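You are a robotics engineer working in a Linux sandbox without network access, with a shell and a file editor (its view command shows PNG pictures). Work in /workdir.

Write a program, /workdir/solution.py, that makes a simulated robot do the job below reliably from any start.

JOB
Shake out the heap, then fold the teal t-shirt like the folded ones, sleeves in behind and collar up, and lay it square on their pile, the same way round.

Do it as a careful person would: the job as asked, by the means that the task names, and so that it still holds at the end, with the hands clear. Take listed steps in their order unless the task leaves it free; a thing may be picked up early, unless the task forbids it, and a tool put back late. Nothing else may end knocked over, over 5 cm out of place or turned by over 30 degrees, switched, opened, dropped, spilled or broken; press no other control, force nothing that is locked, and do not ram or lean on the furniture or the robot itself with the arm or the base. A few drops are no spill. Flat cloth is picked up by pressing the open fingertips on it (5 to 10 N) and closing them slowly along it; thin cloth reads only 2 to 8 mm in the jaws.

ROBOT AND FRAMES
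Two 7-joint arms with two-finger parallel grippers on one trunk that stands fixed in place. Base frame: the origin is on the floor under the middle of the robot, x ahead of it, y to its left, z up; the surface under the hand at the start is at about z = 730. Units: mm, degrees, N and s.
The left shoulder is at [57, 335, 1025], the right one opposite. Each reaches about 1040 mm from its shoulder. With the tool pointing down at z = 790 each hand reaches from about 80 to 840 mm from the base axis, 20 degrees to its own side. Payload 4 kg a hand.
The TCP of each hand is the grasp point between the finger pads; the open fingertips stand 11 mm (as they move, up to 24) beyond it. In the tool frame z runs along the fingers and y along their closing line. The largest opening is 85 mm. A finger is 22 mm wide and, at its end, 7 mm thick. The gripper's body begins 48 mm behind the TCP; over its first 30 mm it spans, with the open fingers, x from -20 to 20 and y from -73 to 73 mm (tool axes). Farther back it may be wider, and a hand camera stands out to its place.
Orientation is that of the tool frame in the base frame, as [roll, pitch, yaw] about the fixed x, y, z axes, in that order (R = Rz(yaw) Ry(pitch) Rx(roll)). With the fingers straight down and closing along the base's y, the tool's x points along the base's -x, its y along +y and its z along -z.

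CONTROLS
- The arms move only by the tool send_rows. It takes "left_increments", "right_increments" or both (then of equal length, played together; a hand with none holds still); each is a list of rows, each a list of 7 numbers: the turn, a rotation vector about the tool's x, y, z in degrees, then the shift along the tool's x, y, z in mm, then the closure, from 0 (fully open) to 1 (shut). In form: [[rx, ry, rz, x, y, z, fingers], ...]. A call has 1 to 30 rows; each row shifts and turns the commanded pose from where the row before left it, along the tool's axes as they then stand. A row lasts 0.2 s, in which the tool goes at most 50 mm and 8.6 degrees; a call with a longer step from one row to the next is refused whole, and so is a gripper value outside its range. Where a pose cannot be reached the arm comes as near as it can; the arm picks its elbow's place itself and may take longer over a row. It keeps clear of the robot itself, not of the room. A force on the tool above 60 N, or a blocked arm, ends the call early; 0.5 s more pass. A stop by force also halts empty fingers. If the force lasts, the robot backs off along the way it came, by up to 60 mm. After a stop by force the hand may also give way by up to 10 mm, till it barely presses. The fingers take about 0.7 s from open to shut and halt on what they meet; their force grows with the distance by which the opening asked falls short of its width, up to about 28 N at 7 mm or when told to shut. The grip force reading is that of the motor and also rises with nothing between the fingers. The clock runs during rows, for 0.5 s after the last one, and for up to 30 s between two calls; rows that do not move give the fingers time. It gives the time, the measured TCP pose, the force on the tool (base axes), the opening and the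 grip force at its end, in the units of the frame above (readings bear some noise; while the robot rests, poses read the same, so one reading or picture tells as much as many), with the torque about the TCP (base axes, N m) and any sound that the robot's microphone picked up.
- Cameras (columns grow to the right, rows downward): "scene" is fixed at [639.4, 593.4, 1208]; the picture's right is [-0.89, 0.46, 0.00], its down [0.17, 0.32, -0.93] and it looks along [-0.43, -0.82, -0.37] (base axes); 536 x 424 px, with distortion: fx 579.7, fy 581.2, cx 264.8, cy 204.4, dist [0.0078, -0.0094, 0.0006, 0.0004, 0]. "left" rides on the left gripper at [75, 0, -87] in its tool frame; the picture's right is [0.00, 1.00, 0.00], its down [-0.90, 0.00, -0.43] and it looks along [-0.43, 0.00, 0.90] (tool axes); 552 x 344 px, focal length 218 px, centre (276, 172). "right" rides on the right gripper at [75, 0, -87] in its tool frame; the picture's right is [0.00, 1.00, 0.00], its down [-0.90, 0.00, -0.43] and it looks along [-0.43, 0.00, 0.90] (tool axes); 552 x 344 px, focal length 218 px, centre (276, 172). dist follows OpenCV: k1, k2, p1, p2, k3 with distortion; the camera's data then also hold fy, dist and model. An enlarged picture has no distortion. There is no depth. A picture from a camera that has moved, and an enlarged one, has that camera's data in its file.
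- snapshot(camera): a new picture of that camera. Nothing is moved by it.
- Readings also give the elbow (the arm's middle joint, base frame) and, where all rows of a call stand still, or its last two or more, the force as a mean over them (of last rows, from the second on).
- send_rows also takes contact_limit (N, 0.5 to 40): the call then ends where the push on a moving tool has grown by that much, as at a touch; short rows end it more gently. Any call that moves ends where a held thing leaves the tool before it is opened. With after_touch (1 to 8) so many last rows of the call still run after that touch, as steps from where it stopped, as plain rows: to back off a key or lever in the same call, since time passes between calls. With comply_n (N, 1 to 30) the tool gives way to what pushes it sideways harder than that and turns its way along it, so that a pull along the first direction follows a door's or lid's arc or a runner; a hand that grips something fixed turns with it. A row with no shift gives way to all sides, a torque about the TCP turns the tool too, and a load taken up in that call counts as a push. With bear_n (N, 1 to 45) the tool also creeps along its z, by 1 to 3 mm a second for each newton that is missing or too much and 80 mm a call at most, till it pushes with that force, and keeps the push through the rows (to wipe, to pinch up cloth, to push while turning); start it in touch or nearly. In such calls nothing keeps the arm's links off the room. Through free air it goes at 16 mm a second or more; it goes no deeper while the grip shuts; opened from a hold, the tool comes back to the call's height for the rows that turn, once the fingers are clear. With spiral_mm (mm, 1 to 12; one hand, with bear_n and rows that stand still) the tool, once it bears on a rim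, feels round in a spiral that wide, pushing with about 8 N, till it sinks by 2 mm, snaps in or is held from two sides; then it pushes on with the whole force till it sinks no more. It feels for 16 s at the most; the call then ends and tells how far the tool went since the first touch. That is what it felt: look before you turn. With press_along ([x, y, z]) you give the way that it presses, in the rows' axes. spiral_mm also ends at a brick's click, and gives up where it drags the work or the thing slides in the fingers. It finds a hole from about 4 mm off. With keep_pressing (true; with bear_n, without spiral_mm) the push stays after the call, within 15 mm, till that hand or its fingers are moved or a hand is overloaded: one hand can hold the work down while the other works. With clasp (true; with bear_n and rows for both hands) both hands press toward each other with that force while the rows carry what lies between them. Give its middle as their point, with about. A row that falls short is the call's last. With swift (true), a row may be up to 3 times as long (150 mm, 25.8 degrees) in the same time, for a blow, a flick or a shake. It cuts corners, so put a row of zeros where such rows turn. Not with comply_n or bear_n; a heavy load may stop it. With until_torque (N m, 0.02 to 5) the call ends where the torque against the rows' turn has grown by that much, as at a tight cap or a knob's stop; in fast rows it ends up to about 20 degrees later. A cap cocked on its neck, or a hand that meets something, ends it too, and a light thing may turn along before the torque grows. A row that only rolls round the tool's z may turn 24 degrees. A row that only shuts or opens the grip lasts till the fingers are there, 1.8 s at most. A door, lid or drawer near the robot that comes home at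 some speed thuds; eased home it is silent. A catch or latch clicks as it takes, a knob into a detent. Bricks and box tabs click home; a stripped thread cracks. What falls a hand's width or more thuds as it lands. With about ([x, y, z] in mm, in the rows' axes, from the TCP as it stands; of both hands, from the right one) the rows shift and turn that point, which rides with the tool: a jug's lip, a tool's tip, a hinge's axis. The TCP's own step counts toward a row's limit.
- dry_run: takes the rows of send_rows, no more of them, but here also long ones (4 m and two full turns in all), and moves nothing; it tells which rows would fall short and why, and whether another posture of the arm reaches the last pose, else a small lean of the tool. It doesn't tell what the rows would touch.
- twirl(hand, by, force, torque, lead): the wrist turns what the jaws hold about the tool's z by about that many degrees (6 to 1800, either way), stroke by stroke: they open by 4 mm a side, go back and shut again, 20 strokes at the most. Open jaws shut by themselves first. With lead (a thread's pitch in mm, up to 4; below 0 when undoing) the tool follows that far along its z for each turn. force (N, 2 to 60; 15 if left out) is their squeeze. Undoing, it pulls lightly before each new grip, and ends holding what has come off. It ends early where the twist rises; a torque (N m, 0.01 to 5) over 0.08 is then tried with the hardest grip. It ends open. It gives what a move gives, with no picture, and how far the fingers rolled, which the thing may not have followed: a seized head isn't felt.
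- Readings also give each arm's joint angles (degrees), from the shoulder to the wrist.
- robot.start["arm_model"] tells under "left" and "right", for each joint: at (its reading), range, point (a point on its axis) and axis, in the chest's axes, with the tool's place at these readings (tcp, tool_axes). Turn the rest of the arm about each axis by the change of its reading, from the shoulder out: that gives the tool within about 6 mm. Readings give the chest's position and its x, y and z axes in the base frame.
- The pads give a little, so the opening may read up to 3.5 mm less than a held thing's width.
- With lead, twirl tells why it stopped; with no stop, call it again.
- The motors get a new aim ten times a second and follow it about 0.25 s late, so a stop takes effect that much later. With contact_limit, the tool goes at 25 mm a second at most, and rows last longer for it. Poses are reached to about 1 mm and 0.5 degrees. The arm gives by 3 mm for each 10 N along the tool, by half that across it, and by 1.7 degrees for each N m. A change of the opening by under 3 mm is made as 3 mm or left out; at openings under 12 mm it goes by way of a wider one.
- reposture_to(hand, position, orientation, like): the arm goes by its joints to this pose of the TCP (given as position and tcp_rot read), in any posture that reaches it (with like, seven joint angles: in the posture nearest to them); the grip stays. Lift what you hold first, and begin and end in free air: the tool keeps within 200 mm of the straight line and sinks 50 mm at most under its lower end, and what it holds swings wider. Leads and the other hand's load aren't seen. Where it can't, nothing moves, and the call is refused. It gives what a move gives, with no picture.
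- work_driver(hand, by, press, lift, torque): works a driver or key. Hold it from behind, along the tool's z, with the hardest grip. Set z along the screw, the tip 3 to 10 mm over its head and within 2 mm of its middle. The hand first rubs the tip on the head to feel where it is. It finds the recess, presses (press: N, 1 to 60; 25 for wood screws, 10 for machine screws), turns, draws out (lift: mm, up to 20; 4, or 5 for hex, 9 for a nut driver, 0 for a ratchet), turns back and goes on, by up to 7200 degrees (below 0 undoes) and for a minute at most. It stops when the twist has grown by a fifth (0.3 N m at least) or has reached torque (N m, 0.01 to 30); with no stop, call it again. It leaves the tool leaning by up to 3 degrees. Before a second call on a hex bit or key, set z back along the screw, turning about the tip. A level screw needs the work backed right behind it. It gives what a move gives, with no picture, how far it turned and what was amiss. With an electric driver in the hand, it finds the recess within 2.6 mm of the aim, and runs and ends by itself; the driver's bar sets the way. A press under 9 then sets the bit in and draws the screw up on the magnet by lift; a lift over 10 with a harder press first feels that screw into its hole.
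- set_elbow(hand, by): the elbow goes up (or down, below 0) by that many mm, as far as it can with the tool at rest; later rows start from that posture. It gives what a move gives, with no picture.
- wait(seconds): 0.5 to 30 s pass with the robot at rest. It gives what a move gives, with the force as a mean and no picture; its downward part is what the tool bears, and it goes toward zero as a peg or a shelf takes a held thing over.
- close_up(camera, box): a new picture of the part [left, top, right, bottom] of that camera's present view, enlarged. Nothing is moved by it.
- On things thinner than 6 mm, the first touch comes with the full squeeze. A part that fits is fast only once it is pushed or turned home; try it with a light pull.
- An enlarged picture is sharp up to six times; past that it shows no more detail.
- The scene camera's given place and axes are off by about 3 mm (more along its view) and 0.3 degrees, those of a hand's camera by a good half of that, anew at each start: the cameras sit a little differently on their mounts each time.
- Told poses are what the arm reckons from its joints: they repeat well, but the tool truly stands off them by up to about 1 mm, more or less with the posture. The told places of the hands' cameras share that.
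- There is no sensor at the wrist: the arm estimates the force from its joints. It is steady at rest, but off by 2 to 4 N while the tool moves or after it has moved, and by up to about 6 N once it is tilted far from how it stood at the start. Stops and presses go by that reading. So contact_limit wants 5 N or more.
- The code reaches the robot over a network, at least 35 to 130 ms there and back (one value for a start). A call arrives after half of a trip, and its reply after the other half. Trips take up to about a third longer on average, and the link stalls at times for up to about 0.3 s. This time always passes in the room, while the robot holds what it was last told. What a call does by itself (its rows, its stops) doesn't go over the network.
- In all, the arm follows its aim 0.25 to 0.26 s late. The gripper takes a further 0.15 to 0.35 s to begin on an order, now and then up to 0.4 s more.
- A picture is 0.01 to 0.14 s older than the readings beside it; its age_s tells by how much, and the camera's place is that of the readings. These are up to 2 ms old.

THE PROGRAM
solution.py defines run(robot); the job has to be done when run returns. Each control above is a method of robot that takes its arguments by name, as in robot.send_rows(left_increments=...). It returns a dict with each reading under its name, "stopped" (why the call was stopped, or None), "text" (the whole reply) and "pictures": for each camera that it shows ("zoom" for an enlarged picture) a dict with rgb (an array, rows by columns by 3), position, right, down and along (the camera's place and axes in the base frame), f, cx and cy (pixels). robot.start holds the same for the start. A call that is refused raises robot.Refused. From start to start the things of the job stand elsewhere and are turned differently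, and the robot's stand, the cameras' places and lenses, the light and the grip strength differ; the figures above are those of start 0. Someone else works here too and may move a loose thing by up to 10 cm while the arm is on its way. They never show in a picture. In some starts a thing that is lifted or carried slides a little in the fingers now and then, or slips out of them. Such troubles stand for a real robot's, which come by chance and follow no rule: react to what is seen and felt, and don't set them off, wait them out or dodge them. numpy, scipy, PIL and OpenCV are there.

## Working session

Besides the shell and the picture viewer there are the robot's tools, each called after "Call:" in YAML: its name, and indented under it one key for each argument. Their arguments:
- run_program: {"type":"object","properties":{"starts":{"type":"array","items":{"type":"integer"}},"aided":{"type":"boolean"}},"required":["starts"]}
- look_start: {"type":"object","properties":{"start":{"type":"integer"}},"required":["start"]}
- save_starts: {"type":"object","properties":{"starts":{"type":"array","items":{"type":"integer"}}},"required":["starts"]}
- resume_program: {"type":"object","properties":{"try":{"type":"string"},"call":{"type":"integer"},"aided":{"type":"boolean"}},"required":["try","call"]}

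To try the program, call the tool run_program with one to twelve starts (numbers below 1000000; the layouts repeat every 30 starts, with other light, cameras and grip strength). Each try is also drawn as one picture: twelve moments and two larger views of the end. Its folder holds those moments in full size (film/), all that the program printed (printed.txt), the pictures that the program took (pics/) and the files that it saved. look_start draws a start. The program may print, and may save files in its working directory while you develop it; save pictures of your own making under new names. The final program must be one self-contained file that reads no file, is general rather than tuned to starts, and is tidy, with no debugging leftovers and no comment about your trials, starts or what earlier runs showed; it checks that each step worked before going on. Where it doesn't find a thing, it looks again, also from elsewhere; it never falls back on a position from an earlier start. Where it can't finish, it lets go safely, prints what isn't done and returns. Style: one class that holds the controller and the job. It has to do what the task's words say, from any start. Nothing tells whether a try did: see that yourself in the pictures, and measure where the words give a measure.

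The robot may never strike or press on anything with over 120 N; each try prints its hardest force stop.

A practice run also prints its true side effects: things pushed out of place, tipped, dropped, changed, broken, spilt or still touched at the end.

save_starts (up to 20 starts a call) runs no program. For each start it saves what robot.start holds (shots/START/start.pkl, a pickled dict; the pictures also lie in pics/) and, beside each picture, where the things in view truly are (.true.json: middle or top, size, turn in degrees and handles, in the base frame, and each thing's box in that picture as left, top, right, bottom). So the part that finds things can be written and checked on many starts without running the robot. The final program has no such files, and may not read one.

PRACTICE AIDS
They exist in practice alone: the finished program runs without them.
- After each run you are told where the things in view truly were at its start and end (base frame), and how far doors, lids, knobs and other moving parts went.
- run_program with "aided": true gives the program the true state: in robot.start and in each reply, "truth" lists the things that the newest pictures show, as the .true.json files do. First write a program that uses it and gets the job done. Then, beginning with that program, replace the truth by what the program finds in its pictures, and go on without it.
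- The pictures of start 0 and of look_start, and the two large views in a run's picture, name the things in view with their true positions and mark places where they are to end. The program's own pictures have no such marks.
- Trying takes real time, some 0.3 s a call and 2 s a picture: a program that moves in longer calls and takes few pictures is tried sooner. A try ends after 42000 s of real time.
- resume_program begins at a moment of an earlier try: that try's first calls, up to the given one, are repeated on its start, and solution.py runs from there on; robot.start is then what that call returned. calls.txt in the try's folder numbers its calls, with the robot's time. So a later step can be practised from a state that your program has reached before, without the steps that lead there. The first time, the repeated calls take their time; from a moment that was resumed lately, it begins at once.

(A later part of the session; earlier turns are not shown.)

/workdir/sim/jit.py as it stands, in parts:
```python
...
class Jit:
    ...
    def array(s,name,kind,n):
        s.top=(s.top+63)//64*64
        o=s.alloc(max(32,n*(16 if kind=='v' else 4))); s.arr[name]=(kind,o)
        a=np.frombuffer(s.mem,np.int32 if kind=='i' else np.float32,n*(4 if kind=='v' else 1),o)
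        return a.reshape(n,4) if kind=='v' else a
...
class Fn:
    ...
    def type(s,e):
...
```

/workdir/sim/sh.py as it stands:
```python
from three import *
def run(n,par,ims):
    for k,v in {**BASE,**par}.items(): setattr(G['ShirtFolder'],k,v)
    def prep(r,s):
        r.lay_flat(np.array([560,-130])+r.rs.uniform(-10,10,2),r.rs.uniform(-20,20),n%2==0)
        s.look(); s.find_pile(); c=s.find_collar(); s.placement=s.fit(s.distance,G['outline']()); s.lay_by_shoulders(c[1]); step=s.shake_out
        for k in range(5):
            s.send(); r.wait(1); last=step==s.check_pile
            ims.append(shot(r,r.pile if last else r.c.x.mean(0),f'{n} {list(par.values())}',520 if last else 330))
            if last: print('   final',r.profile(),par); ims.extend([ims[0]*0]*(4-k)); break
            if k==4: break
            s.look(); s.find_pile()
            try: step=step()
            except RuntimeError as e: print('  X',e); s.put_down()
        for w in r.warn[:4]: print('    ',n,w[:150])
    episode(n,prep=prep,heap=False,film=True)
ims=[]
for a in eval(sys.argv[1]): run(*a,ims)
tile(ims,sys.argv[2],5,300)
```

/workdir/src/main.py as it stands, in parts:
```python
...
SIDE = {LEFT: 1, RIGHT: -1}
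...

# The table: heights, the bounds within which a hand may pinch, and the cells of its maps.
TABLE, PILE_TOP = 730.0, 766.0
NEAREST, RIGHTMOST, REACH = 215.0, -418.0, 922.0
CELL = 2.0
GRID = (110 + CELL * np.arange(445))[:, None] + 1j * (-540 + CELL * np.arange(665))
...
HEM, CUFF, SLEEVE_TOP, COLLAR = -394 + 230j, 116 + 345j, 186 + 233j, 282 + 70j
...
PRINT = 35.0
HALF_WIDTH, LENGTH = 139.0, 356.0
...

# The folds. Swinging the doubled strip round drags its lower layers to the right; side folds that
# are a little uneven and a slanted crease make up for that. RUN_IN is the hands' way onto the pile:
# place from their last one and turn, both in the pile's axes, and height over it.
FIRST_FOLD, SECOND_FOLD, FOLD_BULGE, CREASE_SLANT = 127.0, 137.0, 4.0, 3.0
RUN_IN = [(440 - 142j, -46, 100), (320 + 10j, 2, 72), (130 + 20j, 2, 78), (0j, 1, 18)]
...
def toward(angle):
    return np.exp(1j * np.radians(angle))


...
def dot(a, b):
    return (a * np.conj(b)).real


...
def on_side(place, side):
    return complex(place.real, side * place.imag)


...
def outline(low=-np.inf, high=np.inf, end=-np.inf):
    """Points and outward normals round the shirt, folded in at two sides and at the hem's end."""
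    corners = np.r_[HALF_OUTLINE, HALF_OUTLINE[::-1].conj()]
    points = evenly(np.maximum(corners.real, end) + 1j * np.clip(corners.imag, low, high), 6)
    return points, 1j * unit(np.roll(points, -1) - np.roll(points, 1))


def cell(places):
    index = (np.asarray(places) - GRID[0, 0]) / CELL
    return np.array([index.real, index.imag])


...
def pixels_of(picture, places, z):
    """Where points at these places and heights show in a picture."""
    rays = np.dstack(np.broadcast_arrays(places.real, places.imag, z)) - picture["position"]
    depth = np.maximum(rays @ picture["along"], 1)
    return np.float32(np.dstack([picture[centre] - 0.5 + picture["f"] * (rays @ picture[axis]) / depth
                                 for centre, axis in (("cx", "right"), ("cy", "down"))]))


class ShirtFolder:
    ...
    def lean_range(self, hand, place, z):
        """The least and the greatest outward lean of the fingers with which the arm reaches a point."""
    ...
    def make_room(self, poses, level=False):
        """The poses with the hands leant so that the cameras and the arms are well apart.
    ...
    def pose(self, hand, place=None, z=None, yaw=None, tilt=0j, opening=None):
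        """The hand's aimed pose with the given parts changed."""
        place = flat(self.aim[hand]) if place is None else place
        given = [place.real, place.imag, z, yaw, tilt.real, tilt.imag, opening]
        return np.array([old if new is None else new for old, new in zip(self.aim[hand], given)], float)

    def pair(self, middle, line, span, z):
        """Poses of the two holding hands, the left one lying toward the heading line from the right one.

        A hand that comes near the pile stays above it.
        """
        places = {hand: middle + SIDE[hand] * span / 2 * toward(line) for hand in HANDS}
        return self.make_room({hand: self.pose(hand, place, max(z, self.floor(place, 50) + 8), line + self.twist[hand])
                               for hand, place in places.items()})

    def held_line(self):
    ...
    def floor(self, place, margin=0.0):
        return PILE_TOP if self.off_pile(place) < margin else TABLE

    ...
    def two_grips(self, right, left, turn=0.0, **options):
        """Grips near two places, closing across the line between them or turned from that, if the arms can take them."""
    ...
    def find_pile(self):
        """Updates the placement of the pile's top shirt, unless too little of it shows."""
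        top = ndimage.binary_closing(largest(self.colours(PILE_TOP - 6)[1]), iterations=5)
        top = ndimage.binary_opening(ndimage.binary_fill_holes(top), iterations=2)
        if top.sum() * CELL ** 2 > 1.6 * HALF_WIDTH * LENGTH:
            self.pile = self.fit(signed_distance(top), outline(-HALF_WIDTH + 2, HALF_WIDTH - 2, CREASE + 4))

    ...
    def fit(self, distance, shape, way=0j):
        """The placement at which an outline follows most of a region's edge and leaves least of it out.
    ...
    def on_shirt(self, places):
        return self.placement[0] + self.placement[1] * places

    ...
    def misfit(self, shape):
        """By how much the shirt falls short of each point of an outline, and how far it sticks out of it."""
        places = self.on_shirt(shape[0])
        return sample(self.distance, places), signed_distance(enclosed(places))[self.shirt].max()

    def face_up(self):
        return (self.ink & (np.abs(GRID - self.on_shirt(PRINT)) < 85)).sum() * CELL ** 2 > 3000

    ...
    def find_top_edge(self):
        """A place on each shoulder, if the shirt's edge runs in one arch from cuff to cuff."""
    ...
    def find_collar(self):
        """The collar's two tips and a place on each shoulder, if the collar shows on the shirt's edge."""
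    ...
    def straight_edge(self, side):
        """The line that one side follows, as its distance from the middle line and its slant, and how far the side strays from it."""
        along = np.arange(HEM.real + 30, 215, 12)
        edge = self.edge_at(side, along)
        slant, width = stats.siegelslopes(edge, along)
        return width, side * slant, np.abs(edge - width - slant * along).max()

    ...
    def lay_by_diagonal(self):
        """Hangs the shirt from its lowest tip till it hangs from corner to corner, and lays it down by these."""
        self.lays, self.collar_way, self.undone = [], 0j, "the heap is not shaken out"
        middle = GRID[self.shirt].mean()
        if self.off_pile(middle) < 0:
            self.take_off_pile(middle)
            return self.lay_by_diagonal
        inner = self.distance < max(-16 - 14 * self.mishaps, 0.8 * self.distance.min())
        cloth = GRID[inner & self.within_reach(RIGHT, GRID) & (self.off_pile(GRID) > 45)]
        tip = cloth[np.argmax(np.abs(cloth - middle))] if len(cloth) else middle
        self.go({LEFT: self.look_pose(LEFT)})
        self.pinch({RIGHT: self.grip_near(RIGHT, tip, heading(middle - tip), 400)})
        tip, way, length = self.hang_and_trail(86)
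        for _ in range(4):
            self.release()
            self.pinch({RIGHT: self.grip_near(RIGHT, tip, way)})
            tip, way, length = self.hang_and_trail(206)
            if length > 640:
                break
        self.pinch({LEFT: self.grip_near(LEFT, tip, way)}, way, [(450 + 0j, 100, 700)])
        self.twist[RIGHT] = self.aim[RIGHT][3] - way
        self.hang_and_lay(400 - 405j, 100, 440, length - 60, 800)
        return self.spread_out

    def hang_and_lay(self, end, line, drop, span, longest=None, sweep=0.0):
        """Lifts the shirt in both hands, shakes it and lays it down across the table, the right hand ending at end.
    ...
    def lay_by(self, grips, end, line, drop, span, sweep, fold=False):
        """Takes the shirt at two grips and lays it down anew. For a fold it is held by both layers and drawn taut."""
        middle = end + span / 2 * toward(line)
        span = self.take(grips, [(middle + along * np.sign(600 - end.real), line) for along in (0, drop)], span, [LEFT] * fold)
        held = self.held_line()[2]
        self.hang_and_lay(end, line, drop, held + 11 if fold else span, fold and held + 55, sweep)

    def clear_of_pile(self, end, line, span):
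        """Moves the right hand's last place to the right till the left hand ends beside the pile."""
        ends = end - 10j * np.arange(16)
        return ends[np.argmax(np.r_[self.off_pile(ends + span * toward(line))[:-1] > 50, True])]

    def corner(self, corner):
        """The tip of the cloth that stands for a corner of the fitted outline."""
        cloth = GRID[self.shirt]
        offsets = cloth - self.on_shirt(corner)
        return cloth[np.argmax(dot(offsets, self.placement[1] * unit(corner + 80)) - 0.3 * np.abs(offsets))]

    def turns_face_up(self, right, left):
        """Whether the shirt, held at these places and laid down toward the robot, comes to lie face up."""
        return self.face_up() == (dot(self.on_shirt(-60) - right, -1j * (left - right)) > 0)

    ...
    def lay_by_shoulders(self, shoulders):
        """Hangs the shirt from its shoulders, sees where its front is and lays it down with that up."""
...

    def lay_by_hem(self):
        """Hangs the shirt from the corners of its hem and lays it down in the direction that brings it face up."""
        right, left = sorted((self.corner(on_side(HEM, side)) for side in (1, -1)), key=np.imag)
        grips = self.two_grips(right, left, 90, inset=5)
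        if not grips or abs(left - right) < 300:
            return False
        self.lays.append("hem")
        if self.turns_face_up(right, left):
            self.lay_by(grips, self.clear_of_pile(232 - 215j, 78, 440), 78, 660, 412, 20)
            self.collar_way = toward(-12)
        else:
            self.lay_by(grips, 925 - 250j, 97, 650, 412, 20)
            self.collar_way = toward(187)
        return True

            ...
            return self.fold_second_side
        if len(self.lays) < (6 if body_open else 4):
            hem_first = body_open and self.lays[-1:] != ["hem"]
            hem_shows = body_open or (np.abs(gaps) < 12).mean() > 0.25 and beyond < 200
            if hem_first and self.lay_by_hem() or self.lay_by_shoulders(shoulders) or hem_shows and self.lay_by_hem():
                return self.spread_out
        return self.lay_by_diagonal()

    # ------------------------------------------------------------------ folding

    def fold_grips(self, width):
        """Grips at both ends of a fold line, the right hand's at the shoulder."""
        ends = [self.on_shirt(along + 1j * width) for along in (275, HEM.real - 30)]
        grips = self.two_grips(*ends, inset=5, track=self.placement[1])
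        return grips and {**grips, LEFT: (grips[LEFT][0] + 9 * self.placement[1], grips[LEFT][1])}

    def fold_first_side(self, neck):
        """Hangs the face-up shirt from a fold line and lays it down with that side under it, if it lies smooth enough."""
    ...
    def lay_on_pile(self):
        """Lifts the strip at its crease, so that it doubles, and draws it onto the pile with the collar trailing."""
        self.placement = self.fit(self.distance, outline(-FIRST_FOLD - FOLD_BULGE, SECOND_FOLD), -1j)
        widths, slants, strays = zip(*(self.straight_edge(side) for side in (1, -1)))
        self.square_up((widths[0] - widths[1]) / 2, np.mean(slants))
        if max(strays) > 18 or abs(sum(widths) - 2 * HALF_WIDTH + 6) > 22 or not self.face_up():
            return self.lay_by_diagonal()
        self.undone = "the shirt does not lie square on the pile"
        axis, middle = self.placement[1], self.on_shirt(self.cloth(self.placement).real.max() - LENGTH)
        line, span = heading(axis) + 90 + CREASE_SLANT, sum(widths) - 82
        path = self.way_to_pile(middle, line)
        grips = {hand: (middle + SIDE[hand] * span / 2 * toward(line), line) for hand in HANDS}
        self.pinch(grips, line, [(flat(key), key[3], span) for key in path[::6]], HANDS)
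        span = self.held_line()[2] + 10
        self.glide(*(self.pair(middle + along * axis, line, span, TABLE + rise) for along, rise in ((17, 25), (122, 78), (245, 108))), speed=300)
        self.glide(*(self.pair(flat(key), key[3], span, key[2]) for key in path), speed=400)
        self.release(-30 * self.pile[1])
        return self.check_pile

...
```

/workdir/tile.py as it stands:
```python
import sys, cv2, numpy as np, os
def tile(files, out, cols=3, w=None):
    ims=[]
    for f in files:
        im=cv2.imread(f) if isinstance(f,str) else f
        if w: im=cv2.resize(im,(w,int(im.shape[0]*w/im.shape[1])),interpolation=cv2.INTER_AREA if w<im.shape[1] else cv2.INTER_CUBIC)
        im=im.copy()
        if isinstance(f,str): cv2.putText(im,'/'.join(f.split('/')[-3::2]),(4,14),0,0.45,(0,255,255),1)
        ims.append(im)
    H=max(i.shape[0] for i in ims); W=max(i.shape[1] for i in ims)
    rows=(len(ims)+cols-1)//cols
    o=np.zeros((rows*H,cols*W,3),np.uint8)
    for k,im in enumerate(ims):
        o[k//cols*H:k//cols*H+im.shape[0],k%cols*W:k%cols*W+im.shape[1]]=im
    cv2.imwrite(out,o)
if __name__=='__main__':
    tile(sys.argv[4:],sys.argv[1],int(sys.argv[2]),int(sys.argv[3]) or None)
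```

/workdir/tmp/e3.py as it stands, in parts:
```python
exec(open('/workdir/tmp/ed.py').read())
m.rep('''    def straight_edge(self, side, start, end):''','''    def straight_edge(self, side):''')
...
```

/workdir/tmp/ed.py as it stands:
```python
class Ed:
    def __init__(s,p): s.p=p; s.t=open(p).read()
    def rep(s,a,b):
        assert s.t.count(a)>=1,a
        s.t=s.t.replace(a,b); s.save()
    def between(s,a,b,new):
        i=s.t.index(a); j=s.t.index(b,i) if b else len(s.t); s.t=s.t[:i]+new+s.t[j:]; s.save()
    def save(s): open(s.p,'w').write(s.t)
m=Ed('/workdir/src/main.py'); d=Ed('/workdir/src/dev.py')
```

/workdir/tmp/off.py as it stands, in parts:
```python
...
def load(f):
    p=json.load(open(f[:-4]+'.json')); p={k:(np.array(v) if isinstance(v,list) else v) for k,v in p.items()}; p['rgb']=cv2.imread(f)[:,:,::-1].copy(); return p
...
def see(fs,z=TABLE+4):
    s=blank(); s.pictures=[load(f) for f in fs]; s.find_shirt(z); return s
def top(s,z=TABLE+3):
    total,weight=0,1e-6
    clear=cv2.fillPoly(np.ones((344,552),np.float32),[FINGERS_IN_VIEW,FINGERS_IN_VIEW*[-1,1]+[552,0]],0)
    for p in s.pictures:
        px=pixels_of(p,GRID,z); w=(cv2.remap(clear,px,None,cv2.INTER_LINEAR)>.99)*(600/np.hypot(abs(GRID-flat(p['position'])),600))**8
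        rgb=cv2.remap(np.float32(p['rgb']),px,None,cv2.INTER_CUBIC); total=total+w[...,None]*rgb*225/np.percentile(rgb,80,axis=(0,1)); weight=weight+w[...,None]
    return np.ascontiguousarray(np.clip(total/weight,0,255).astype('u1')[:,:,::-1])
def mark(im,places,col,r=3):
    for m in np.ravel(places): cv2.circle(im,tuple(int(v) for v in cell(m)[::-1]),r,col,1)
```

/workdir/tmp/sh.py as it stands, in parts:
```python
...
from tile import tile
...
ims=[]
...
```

```bash
cd /workdir; cat tmp/dg.py; cat tmp/dv.py; cat tmp/tv.py; python3 tmp/sh.py runs/014_start%d "[60,77,84,66]" 5 "-5:"
```

```text
from off import *
import sys,pickle
# collects states after each diagonal lay
out=[]
for run in ('011','012','013','014'):
  for d in sorted(glob.glob(f'/workdir/runs/{run}_start*')):
    L,T=looks(d); k=-1; last=None; tags=[]
    for l in open(d+'/log.txt'):
        m=re.search(r'>> hang_and_lay \(\((\d+)',l)
        if m: last={'400':'D','250':'Sn','870':'Sf','232':'Hn','925':'Hf','915':'Hf','450':'F1'}.get(m[1],m[1])
        m=re.search(r'taut from (\d+) at (\d+)',l)
        if m and last=='D': last+=m[2]
        if '>> fold_second' in l or '>> lay_on_pile' in l or 'XX' in l: last='x'
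        if 'truth {' in l and 'own_corners' in l and 'lies_open' in l: tags.append(last); last=None
    for fs,t,tag in zip(L,T,tags):
        if tag and tag[0] in 'DSH': out.append((d[14:].replace('_start',':'),tag,fs,t))
pickle.dump(out,open('states.pkl','wb')); print(len(out),sum(o[1][0]=='D' for o in out))
from off import *
import pickle,sys
S=pickle.load(open('states.pkl','rb')); ims=[]; want=sys.argv[1]
for i,(name,tag,fs,t) in enumerate(S):
    if not tag.startswith('D'): continue
    s=see(fs); c=s.find_collar(); e=s.find_top_edge(); good=bool(c) or e is not None
    if (want=='bad')==good: continue
    im=top(s); im=np.clip(255*(im/255.)**.8,0,255).astype('u1')
    for p,col in zip(t['own_corners']+[t['neck']],[(0,0,255)]*2+[(255,80,0)]*2+[(0,255,255)]): cv2.circle(im,tuple(int(v) for v in cell(complex(*p[:2]))[::-1]),4,col,-1)
    im=np.ascontiguousarray(im[::-1,::-1][150:400,195:650]); cv2.putText(im,f'{i} {name} {tag}',(3,14),0,.5,(0,0,255),1); ims.append(im)
print(len(ims)); tile(ims,'a.png',4 if len(ims)<=28 else 5)
from off import *
import pickle,sys
S=pickle.load(open('states.pkl','rb')); ims={True:[],False:[]}
for i,(name,tag,fs,t) in enumerate(S):
    if not tag.startswith('D') or name[:3]=='011': continue
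    s=see(fs); good=bool(s.find_collar()) or s.find_top_edge() is not None
    d=fs[0][:-18]; prev=[f for f in sorted(glob.glob(d+'/pics/*_left.png')) if f<fs[0]][-1]
    s=see([prev]); cloth=GRID[s.shirt]; tip=cloth[np.argmax(dot(cloth,350+520j))]
    g=tip+toward(56)*(60-np.arange(330)[:,None]*1.)+toward(146)*(150-np.arange(300)[None,:]*1.)
    p=s.pictures[0]; im=cv2.remap(p['rgb'][:,:,::-1].copy(),pixels_of(p,g,TABLE+8),None,cv2.INTER_CUBIC); im=np.clip(255*(im/np.percentile(im,90,axis=(0,1))*.95)**.6,0,255).astype('u1')
    ends=sorted([complex(*q[:2]) for q in t['own_corners']+[t['neck']]],key=lambda z:-z.imag); lab='hhccn'; pts=[complex(*q[:2]) for q in t['own_corners']+[t['neck']]]
    left=''.join(l for l,z in zip(lab,pts) if z.imag>ends[0].imag-110)
    im=cv2.resize(im,None,fx=.7,fy=.7,interpolation=cv2.INTER_AREA)
    cv2.putText(im,f'{i} {name} {tag} {left}',(3,14),0,.45,(0,140,0) if good else (0,0,255),1); ims[good].append(im)
print({k:len(v) for k,v in ims.items()}); tile(ims[False]+ims[True],'a.png',9)
```

View /workdir/tmp/a.png

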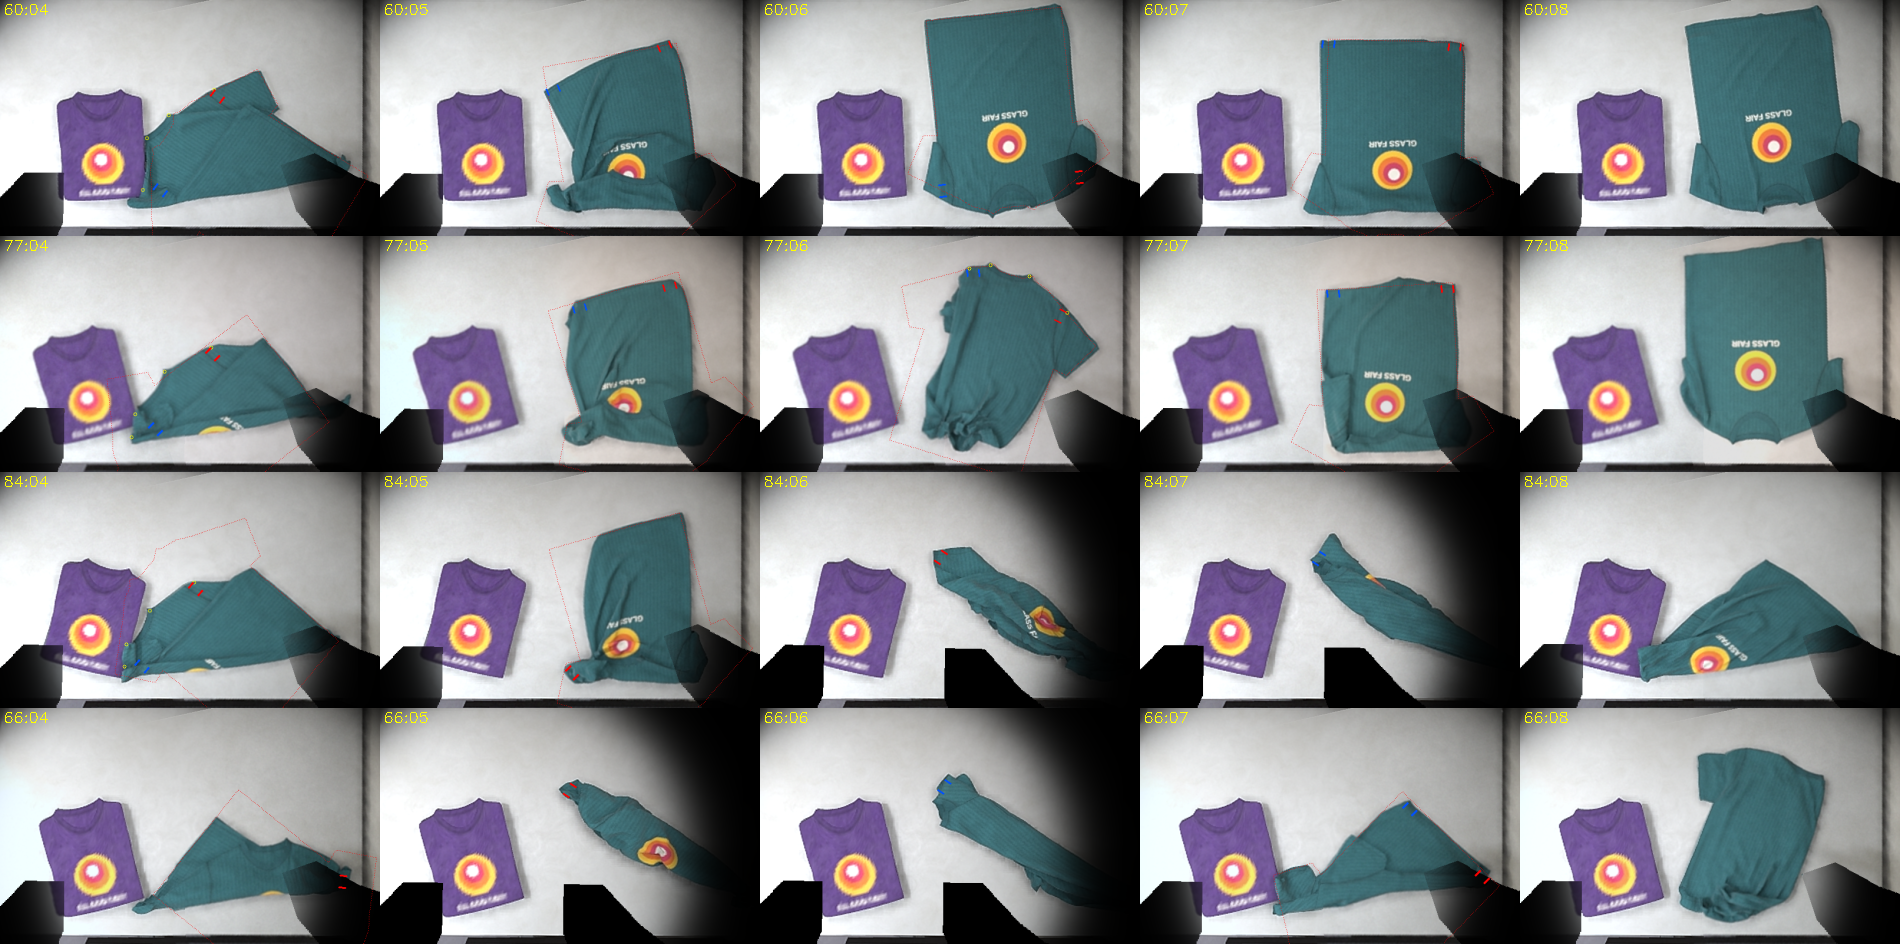

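```bash
cd /workdir; grep -E "misfit|collar|>> lay" runs/014_start84/log.txt runs/014_start66/log.txt runs/014_start77/log.txt runs/014_start60/log.txt | cut -c10-170; cd tmp; python3 dv.py bad
```

```text
start84/log.txt:[   88 c  17.7] >> lay_by_diagonal 
start84/log.txt:[ 4447 c  88.5]    collar [[490.+241.j 375.+320.j]
start84/log.txt:[ 4447 c  88.5]    misfit (463+49j) 50 within12 0.24 within25 0.34 max 202 beyond 12 up False
start84/log.txt:[ 4447 c  88.5] >> lay_by_shoulders (array([584 +91j , 299+326j]),)
start84/log.txt:[ 5530 c 129.1]    collar None
start84/log.txt:[ 5530 c 129.1]    misfit (379-153j) -164 within12 0.24 within25 0.28 max 160 beyond 4 up False
start84/log.txt:[ 5531 c 129.1] >> lay_by_shoulders (None,)
start84/log.txt:[ 5531 c 129.1] >> lay_by_diagonal 
start66/log.txt:[   84 c  17.4] >> lay_by_diagonal 
start66/log.txt:[ 4494 c  90.2]    collar None
start66/log.txt:[ 4494 c  90.2]    misfit (256-222j) -129 within12 0.22 within25 0.27 max 231 beyond 88 up False
start66/log.txt:[ 4494 c  90.2] >> lay_by_shoulders (None,)
start66/log.txt:[ 4494 c  90.2] >> lay_by_diagonal 
start66/log.txt:[ 6919 c 164.4]    collar None
start66/log.txt:[ 6920 c 164.4]    misfit (233-31j) 136 within12 0.38 within25 0.47 max 229 beyond 28 up False
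start66/log.txt:[ 6920 c 164.4] >> lay_by_hem 
start77/log.txt:[   81 c  17.9] >> lay_by_diagonal 
start77/log.txt:[ 4529 c  90.9]    collar [[499.+191.j 355.+291.j]
start77/log.txt:[ 4529 c  90.9]    misfit (270+84j) 127 within12 0.23 within25 0.28 max 197 beyond 103 up False
start77/log.txt:[ 4529 c  90.9] >> lay_by_shoulders (array([581 +32j, 276+303j]),)
start77/log.txt:[ 5599 c 132.5]    collar None
start77/log.txt:[ 5599 c 132.5]    misfit (394-156j) -163 within12 0.30 within25 0.41 max 160 beyond 12 up False
start77/log.txt:[ 5599 c 132.5] >> lay_by_hem 
start77/log.txt:[ 6555 c 168.5]    collar [[823.-166.j 861. -34.j]
start77/log.txt:[ 6555 c 168.5]    misfit (575-27j) -17 within12 0.36 within25 0.39 max 156 beyond 5 up False
start77/log.txt:[ 6555 c 168.5] >> lay_by_shoulders (array([698-292j, 849  +39j]),)
start77/log.txt:[ 7298 c 205.7]    collar None
start77/log.txt:[ 7299 c 205.7]    misfit (394-103j) -177 within12 0.41 within25 0.54 max 127 beyond 23 up True
start77/log.txt:[ 7299 c 205.7] >> lay_by_hem 
start60/log.txt:[   82 c  17.0] >> lay_by_diagonal 
start60/log.txt:[ 4534 c  89.1]    collar [[569.+176.j 491.+252.j]
start60/log.txt:[ 4534 c  89.1]    misfit (369-45j) 59 within12 0.36 within25 0.43 max 236 beyond 83 up False
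start60/log.txt:[ 4535 c  89.1] >> lay_by_shoulders (array([654 +22j, 314+265j]),)
start60/log.txt:[ 5397 c 123.5]    collar None
start60/log.txt:[ 5397 c 123.5]    misfit (384-100j) -170 within12 0.34 within25 0.46 max 141 beyond 11 up True
start60/log.txt:[ 5397 c 123.5] >> lay_by_hem 
start60/log.txt:[ 6004 c 156.1]    collar None
start60/log.txt:[ 6004 c 156.1]    misfit (520-84j) -174 within12 0.65 within25 0.80 max 62 beyond 28 up True
start60/log.txt:[ 6004 c 156.1] >> lay_by_shoulders (array([357 -333j, 311+129j]),)
start60/log.txt:[ 7030 c 196.3]    collar None
start60/log.txt:[ 7030 c 196.3]    misfit (426-111j) 179 within12 0.53 within25 0.74 max 95 beyond 36 up True
start60/log.txt:[ 7030 c 196.3] >> lay_by_hem 
26
```

View /workdir/tmp/a.png

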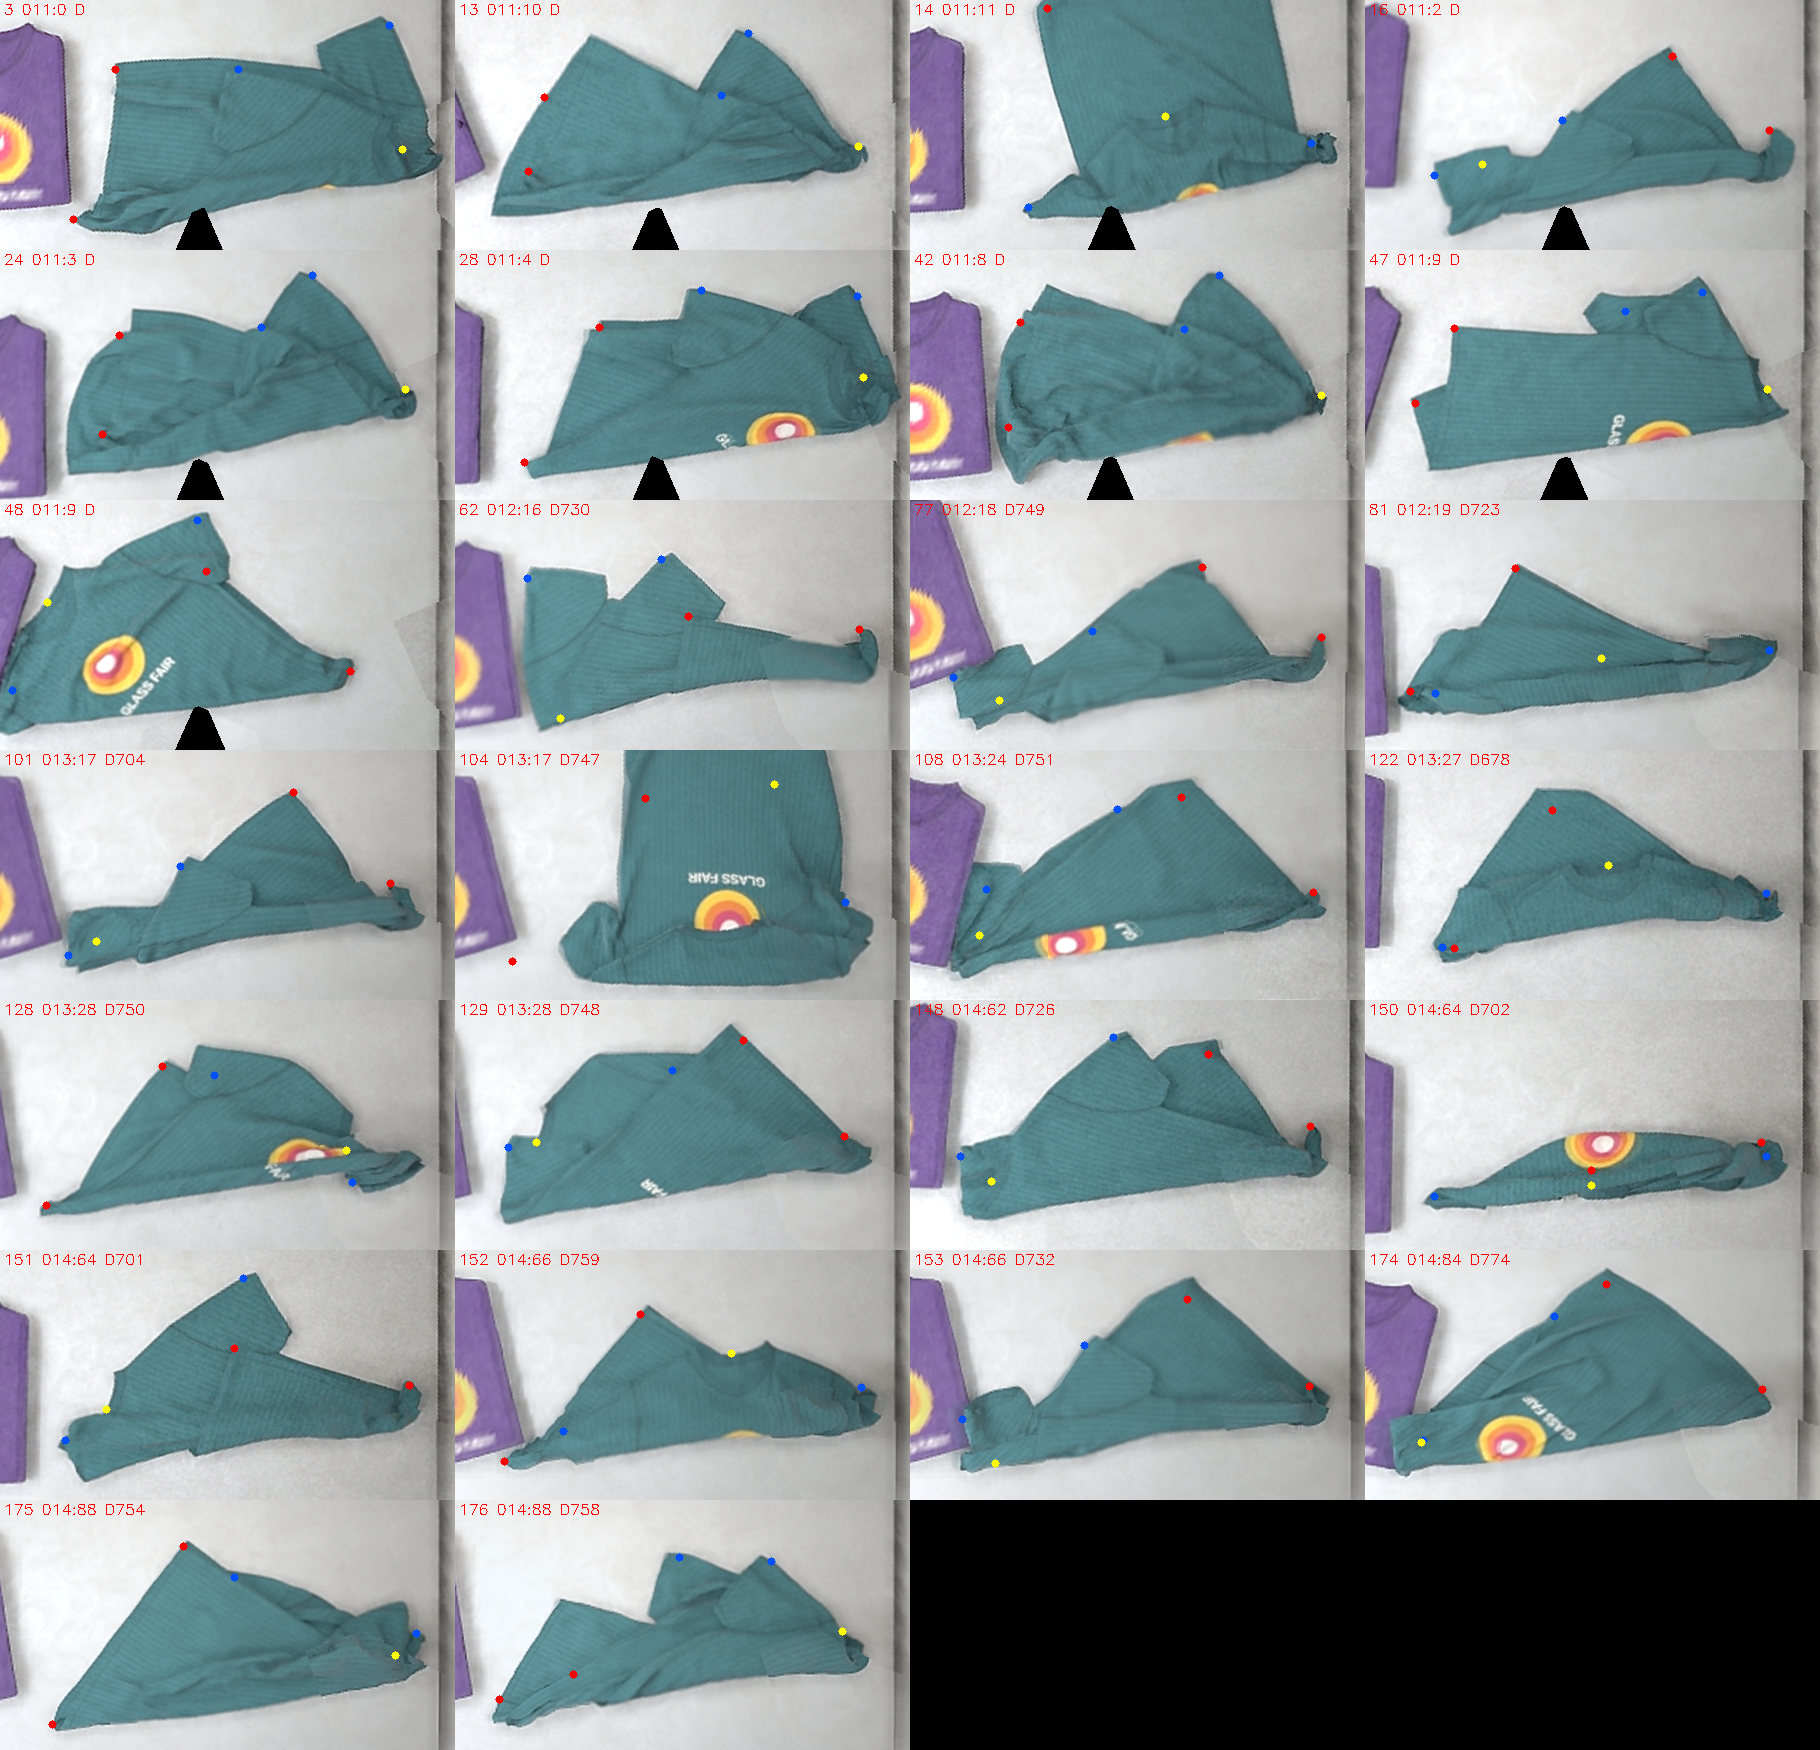

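```bash
cd /workdir; cp src/main.py tmp/main_v7.py; cat > tmp/e1.py <<'E'
exec(open('/workdir/tmp/ed.py').read())
m.rep('''# The folds. Swinging the doubled strip round drags its lower layers to the right; side folds that
# are a little uneven and a slanted crease make up for that. RUN_IN is the hands' way onto the pile:
# place from their last one and turn, both in the pile's axes, and height over it.
FIRST_FOLD, SECOND_FOLD, FOLD_BULGE, CREASE_SLANT = 127.0, 137.0, 4.0, 3.0''',
'''# The folds. They taper toward the hem, so that the lower half of the doubled strip hides under the upper.
# Swinging that round drags its lower layers to the right; side folds that are a little uneven and a
# slanted crease make up for it. RUN_IN is the hands' way onto the pile: place from their last one and
# turn, both in the pile's axes, and height over it.
FIRST_FOLD, SECOND_FOLD, TAPER, FOLD_BULGE, CREASE_SLANT = 125.0, 135.0, 0.025, 4.0, 3.0''')
m.rep('''        A hand that comes near the pile stays above it.
        """
        places = {hand: middle + SIDE[hand] * span / 2 * toward(line) for hand in HANDS}
        return self.make_room({hand: self.pose(hand, place, max(z, self.floor(place, 50) + 8), line + self.twist[hand])
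                               for hand, place in places.items()})
''','''        A hand that comes near the pile stays above it, and one that has to lean keeps room to open its fingers.
        """
        poses = {}
        for hand in HANDS:
            place = middle + SIDE[hand] * span / 2 * toward(line)
            lowest = self.floor(place, 50) + 8 + 0.45 * max(self.lean_range(hand, place, TABLE + 25)[0], 0)
            poses[hand] = self.pose(hand, place, max(z, lowest), line + self.twist[hand])
        return self.make_room(poses)
''')
m.rep('''    def face_up(self):
        return (self.ink & (np.abs(GRID - self.on_shirt(PRINT)) < 85)).sum() * CELL ** 2 > 3000''',
'''    def face_up(self, least=3000):
        """Whether at least this area of the print shows at its place on the shirt."""
        return (self.ink & (np.abs(GRID - self.on_shirt(PRINT)) < 85)).sum() * CELL ** 2 > least''')
m.rep('''        """The line that one side follows, as its distance from the middle line and its slant, and how far the side strays from it."""''',
'''        """A folded side's distance from the middle line, its slant beyond the taper and how far it strays from straight."""''')
m.rep("return width, side * slant, np.abs(edge - width - slant * along).max()","return width, side * (slant - TAPER), np.abs(edge - width - slant * along).max()")
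m.rep("ends = [self.on_shirt(along + 1j * width) for along in (275, HEM.real - 30)]","ends = [self.on_shirt(along + 1j * (width + np.sign(width) * TAPER * along)) for along in (275, HEM.real - 30)]")
m.rep("abs(sum(widths) - 2 * HALF_WIDTH + 6) > 22","abs(sum(widths) - FIRST_FOLD - SECOND_FOLD - 2 * FOLD_BULGE) > 22")
m.rep("return self.face_up() == (dot(self.on_shirt(-60)","return self.face_up(600) == (dot(self.on_shirt(-60)")
m.between('    def lay_by_hem(self):','    # ------------------------------------------------------------------ folding','''    def loose_corners(self):
        """The likely corners of the hem after a lay by the diagonal: the one that hung down, and the held end nearer to it."""
        cloth = GRID[self.shirt]
        apex, *ends = (cloth[np.argmax(dot(cloth, toward(DIAGONAL + turn)))] for turn in (-90, 0, 180))
        return apex, min(ends, key=lambda end: abs(end - apex))

    def lay_by_hem(self, corners):
        """Hangs the shirt from the corners of its hem and lays it down in the direction that brings it face up."""
        right, left = sorted(corners, key=np.imag)
        grips = self.two_grips(right, left, 90, inset=5)
        if not grips or abs(left - right) < 240:
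            return False
        self.lays.append("hem")
        if not self.collar_way or self.turns_face_up(right, left):
            self.lay_by(grips, self.clear_of_pile(232 - 215j, 78, 440), 78, 660, 412, 20)
            self.collar_way = toward(-12)
        else:
            self.lay_by(grips, 925 - 250j, 97, 650, 412, 20)
            self.collar_way = toward(187)
        return True

    def spread_out(self):
        """Makes the first fold if the shirt lies open and face up. Else lays it anew, by shoulders and hem in turn."""
        self.undone = "the shirt does not lie open and smooth"
        collar, shape = self.find_collar(), outline()
        self.placement = self.fit(self.distance, shape, self.collar_way)
        gaps, beyond = self.misfit(shape)
        body_open = (np.abs(gaps[shape[0].real < -30]) < 25).mean() > 0.6 and beyond < 90
        if body_open:
            shoulders, self.collar_way = self.on_shirt(np.array([SLEEVE_TOP, SLEEVE_TOP.conjugate()])), self.placement[1]
            neck = collar[0].mean() if collar else self.on_shirt(COLLAR.real)
            top_open = collar or np.abs(gaps[shape[0].real > 240]).max() < 30
            if top_open and self.face_up() and self.fold_first_side(neck):
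                return self.fold_second_side
        else:
            shoulders = collar[1] if collar else self.find_top_edge()
        if len(self.lays) < (6 if body_open else 4):
            hem = [self.corner(on_side(HEM, side)) for side in (1, -1)] if self.collar_way else self.loose_corners()
            hem_due = self.lays[-1:] != ["hem"]
            if body_open and hem_due and self.lay_by_hem(hem) or self.lay_by_shoulders(shoulders) or hem_due and self.lay_by_hem(hem):
                return self.spread_out
        return self.lay_by_diagonal()

''')
m.rep("[(450 + 0j, 100, 700)])","[(450 + 0j, DIAGONAL, 700)])")
m.rep("self.hang_and_lay(400 - 405j, 100, 440,","self.hang_and_lay(400 - 405j, DIAGONAL, 440,")
m.rep("# The table: heights, the bounds within which a hand may pinch, and the cells of its maps.\nTABLE, PILE_TOP = 730.0, 766.0\n","# The table: heights, the heading along which the shirt is first laid out, the bounds within which\n# a hand may pinch, and the cells of its maps.\nTABLE, PILE_TOP, DIAGONAL = 730.0, 766.0, 100.0\n")
E
python3 tmp/e1.py; cat > tmp/dec.py <<'E'
from off import *
import pickle,sys
S=pickle.load(open('states.pkl','rb')); ims=[]; sel=eval(sys.argv[1])
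WAY={'D':0j,'Sn':-1+0j,'Sf':1+0j,'Hn':toward(-12),'Hf':toward(187)}
for i,(name,tag,fs,t) in enumerate(S):
    if not sel(i,name,tag): continue
    s=see(fs); s.find_pile(); 
    if s.pile is None: s.pile=(530+460j,1+0j)
    k='D' if tag[0]=='D' else tag; s.collar_way=WAY[k]; s.lays=[] if k=='D' else ['shoulders' if k[0]=='S' else 'hem']; act=[]
    s.lay_by=lambda grips,end,*a,fold=False:act.append(('F' if fold else 'Hn' if end.real<600 else 'Hf',grips))
    class Stop(Exception): pass
    def take(grips,*a): act.append(('S',grips)); raise Stop
    s.take=take; s.lay_by_diagonal=lambda:act.append(('D',{})); s.aim={h:np.array([0,0,0,0,0,0,85.]) for h in HANDS}
    s.robot=type('R',(),{'start':{'pictures':{'scene':{'position':[639,593,1208]}}}})
    try: s.spread_out()
    except Stop: pass
    if len(sys.argv)>2 and act[0][0][0] not in sys.argv[2]: continue
    im=top(s); im=np.clip(255*(im/255.)**.8,0,255).astype('u1')
    for p,col in zip(t['own_corners']+[t['neck']],[(0,0,255)]*2+[(255,80,0)]*2+[(0,255,255)]): cv2.circle(im,tuple(int(v) for v in cell(complex(*p[:2]))[::-1]),3,col,-1)
    for g in act[0][1].values(): mark(im,g[0],(255,255,255),9); mark(im,g[0],(0,0,0),10)
    im=cv2.resize(im[::-1,::-1][20:420,175:650],None,fx=.65,fy=.65,interpolation=cv2.INTER_AREA); cv2.putText(im,f'{i} {name} {tag} > {act[0][0]}',(3,14),0,.45,(0,0,255),1); ims.append(im)
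print(len(ims)); tile(ims,'a.png',6)
E
cd tmp; time python3 dec.py "lambda i,n,t: n[:3]>='012' and t[0]=='D'" HDF
```

```text
17
real	0m24.783s
user	0m23.256s
sys	0m1.619s
```

View /workdir/tmp/a.png

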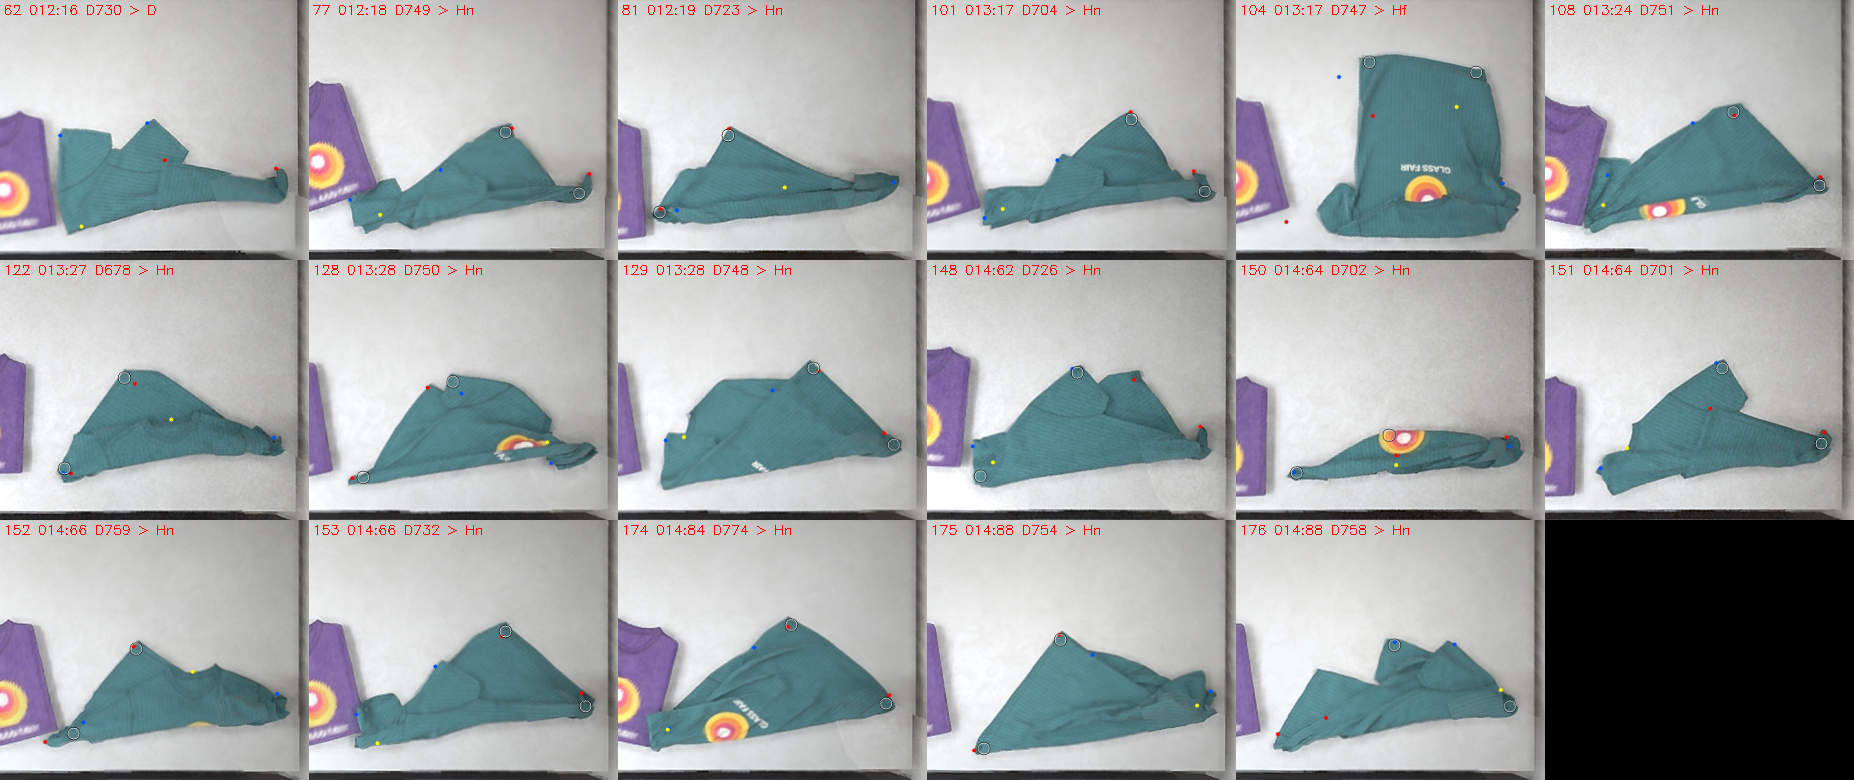

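```bash
cd /workdir/tmp; python3 dec.py "lambda i,n,t: n[:3]>='012' and t[0]=='H'"; cp a.png b.png;  python3 dec.py "lambda i,n,t: n[:3]>='012' and t[0]=='S'"
```

```text
41
36
```

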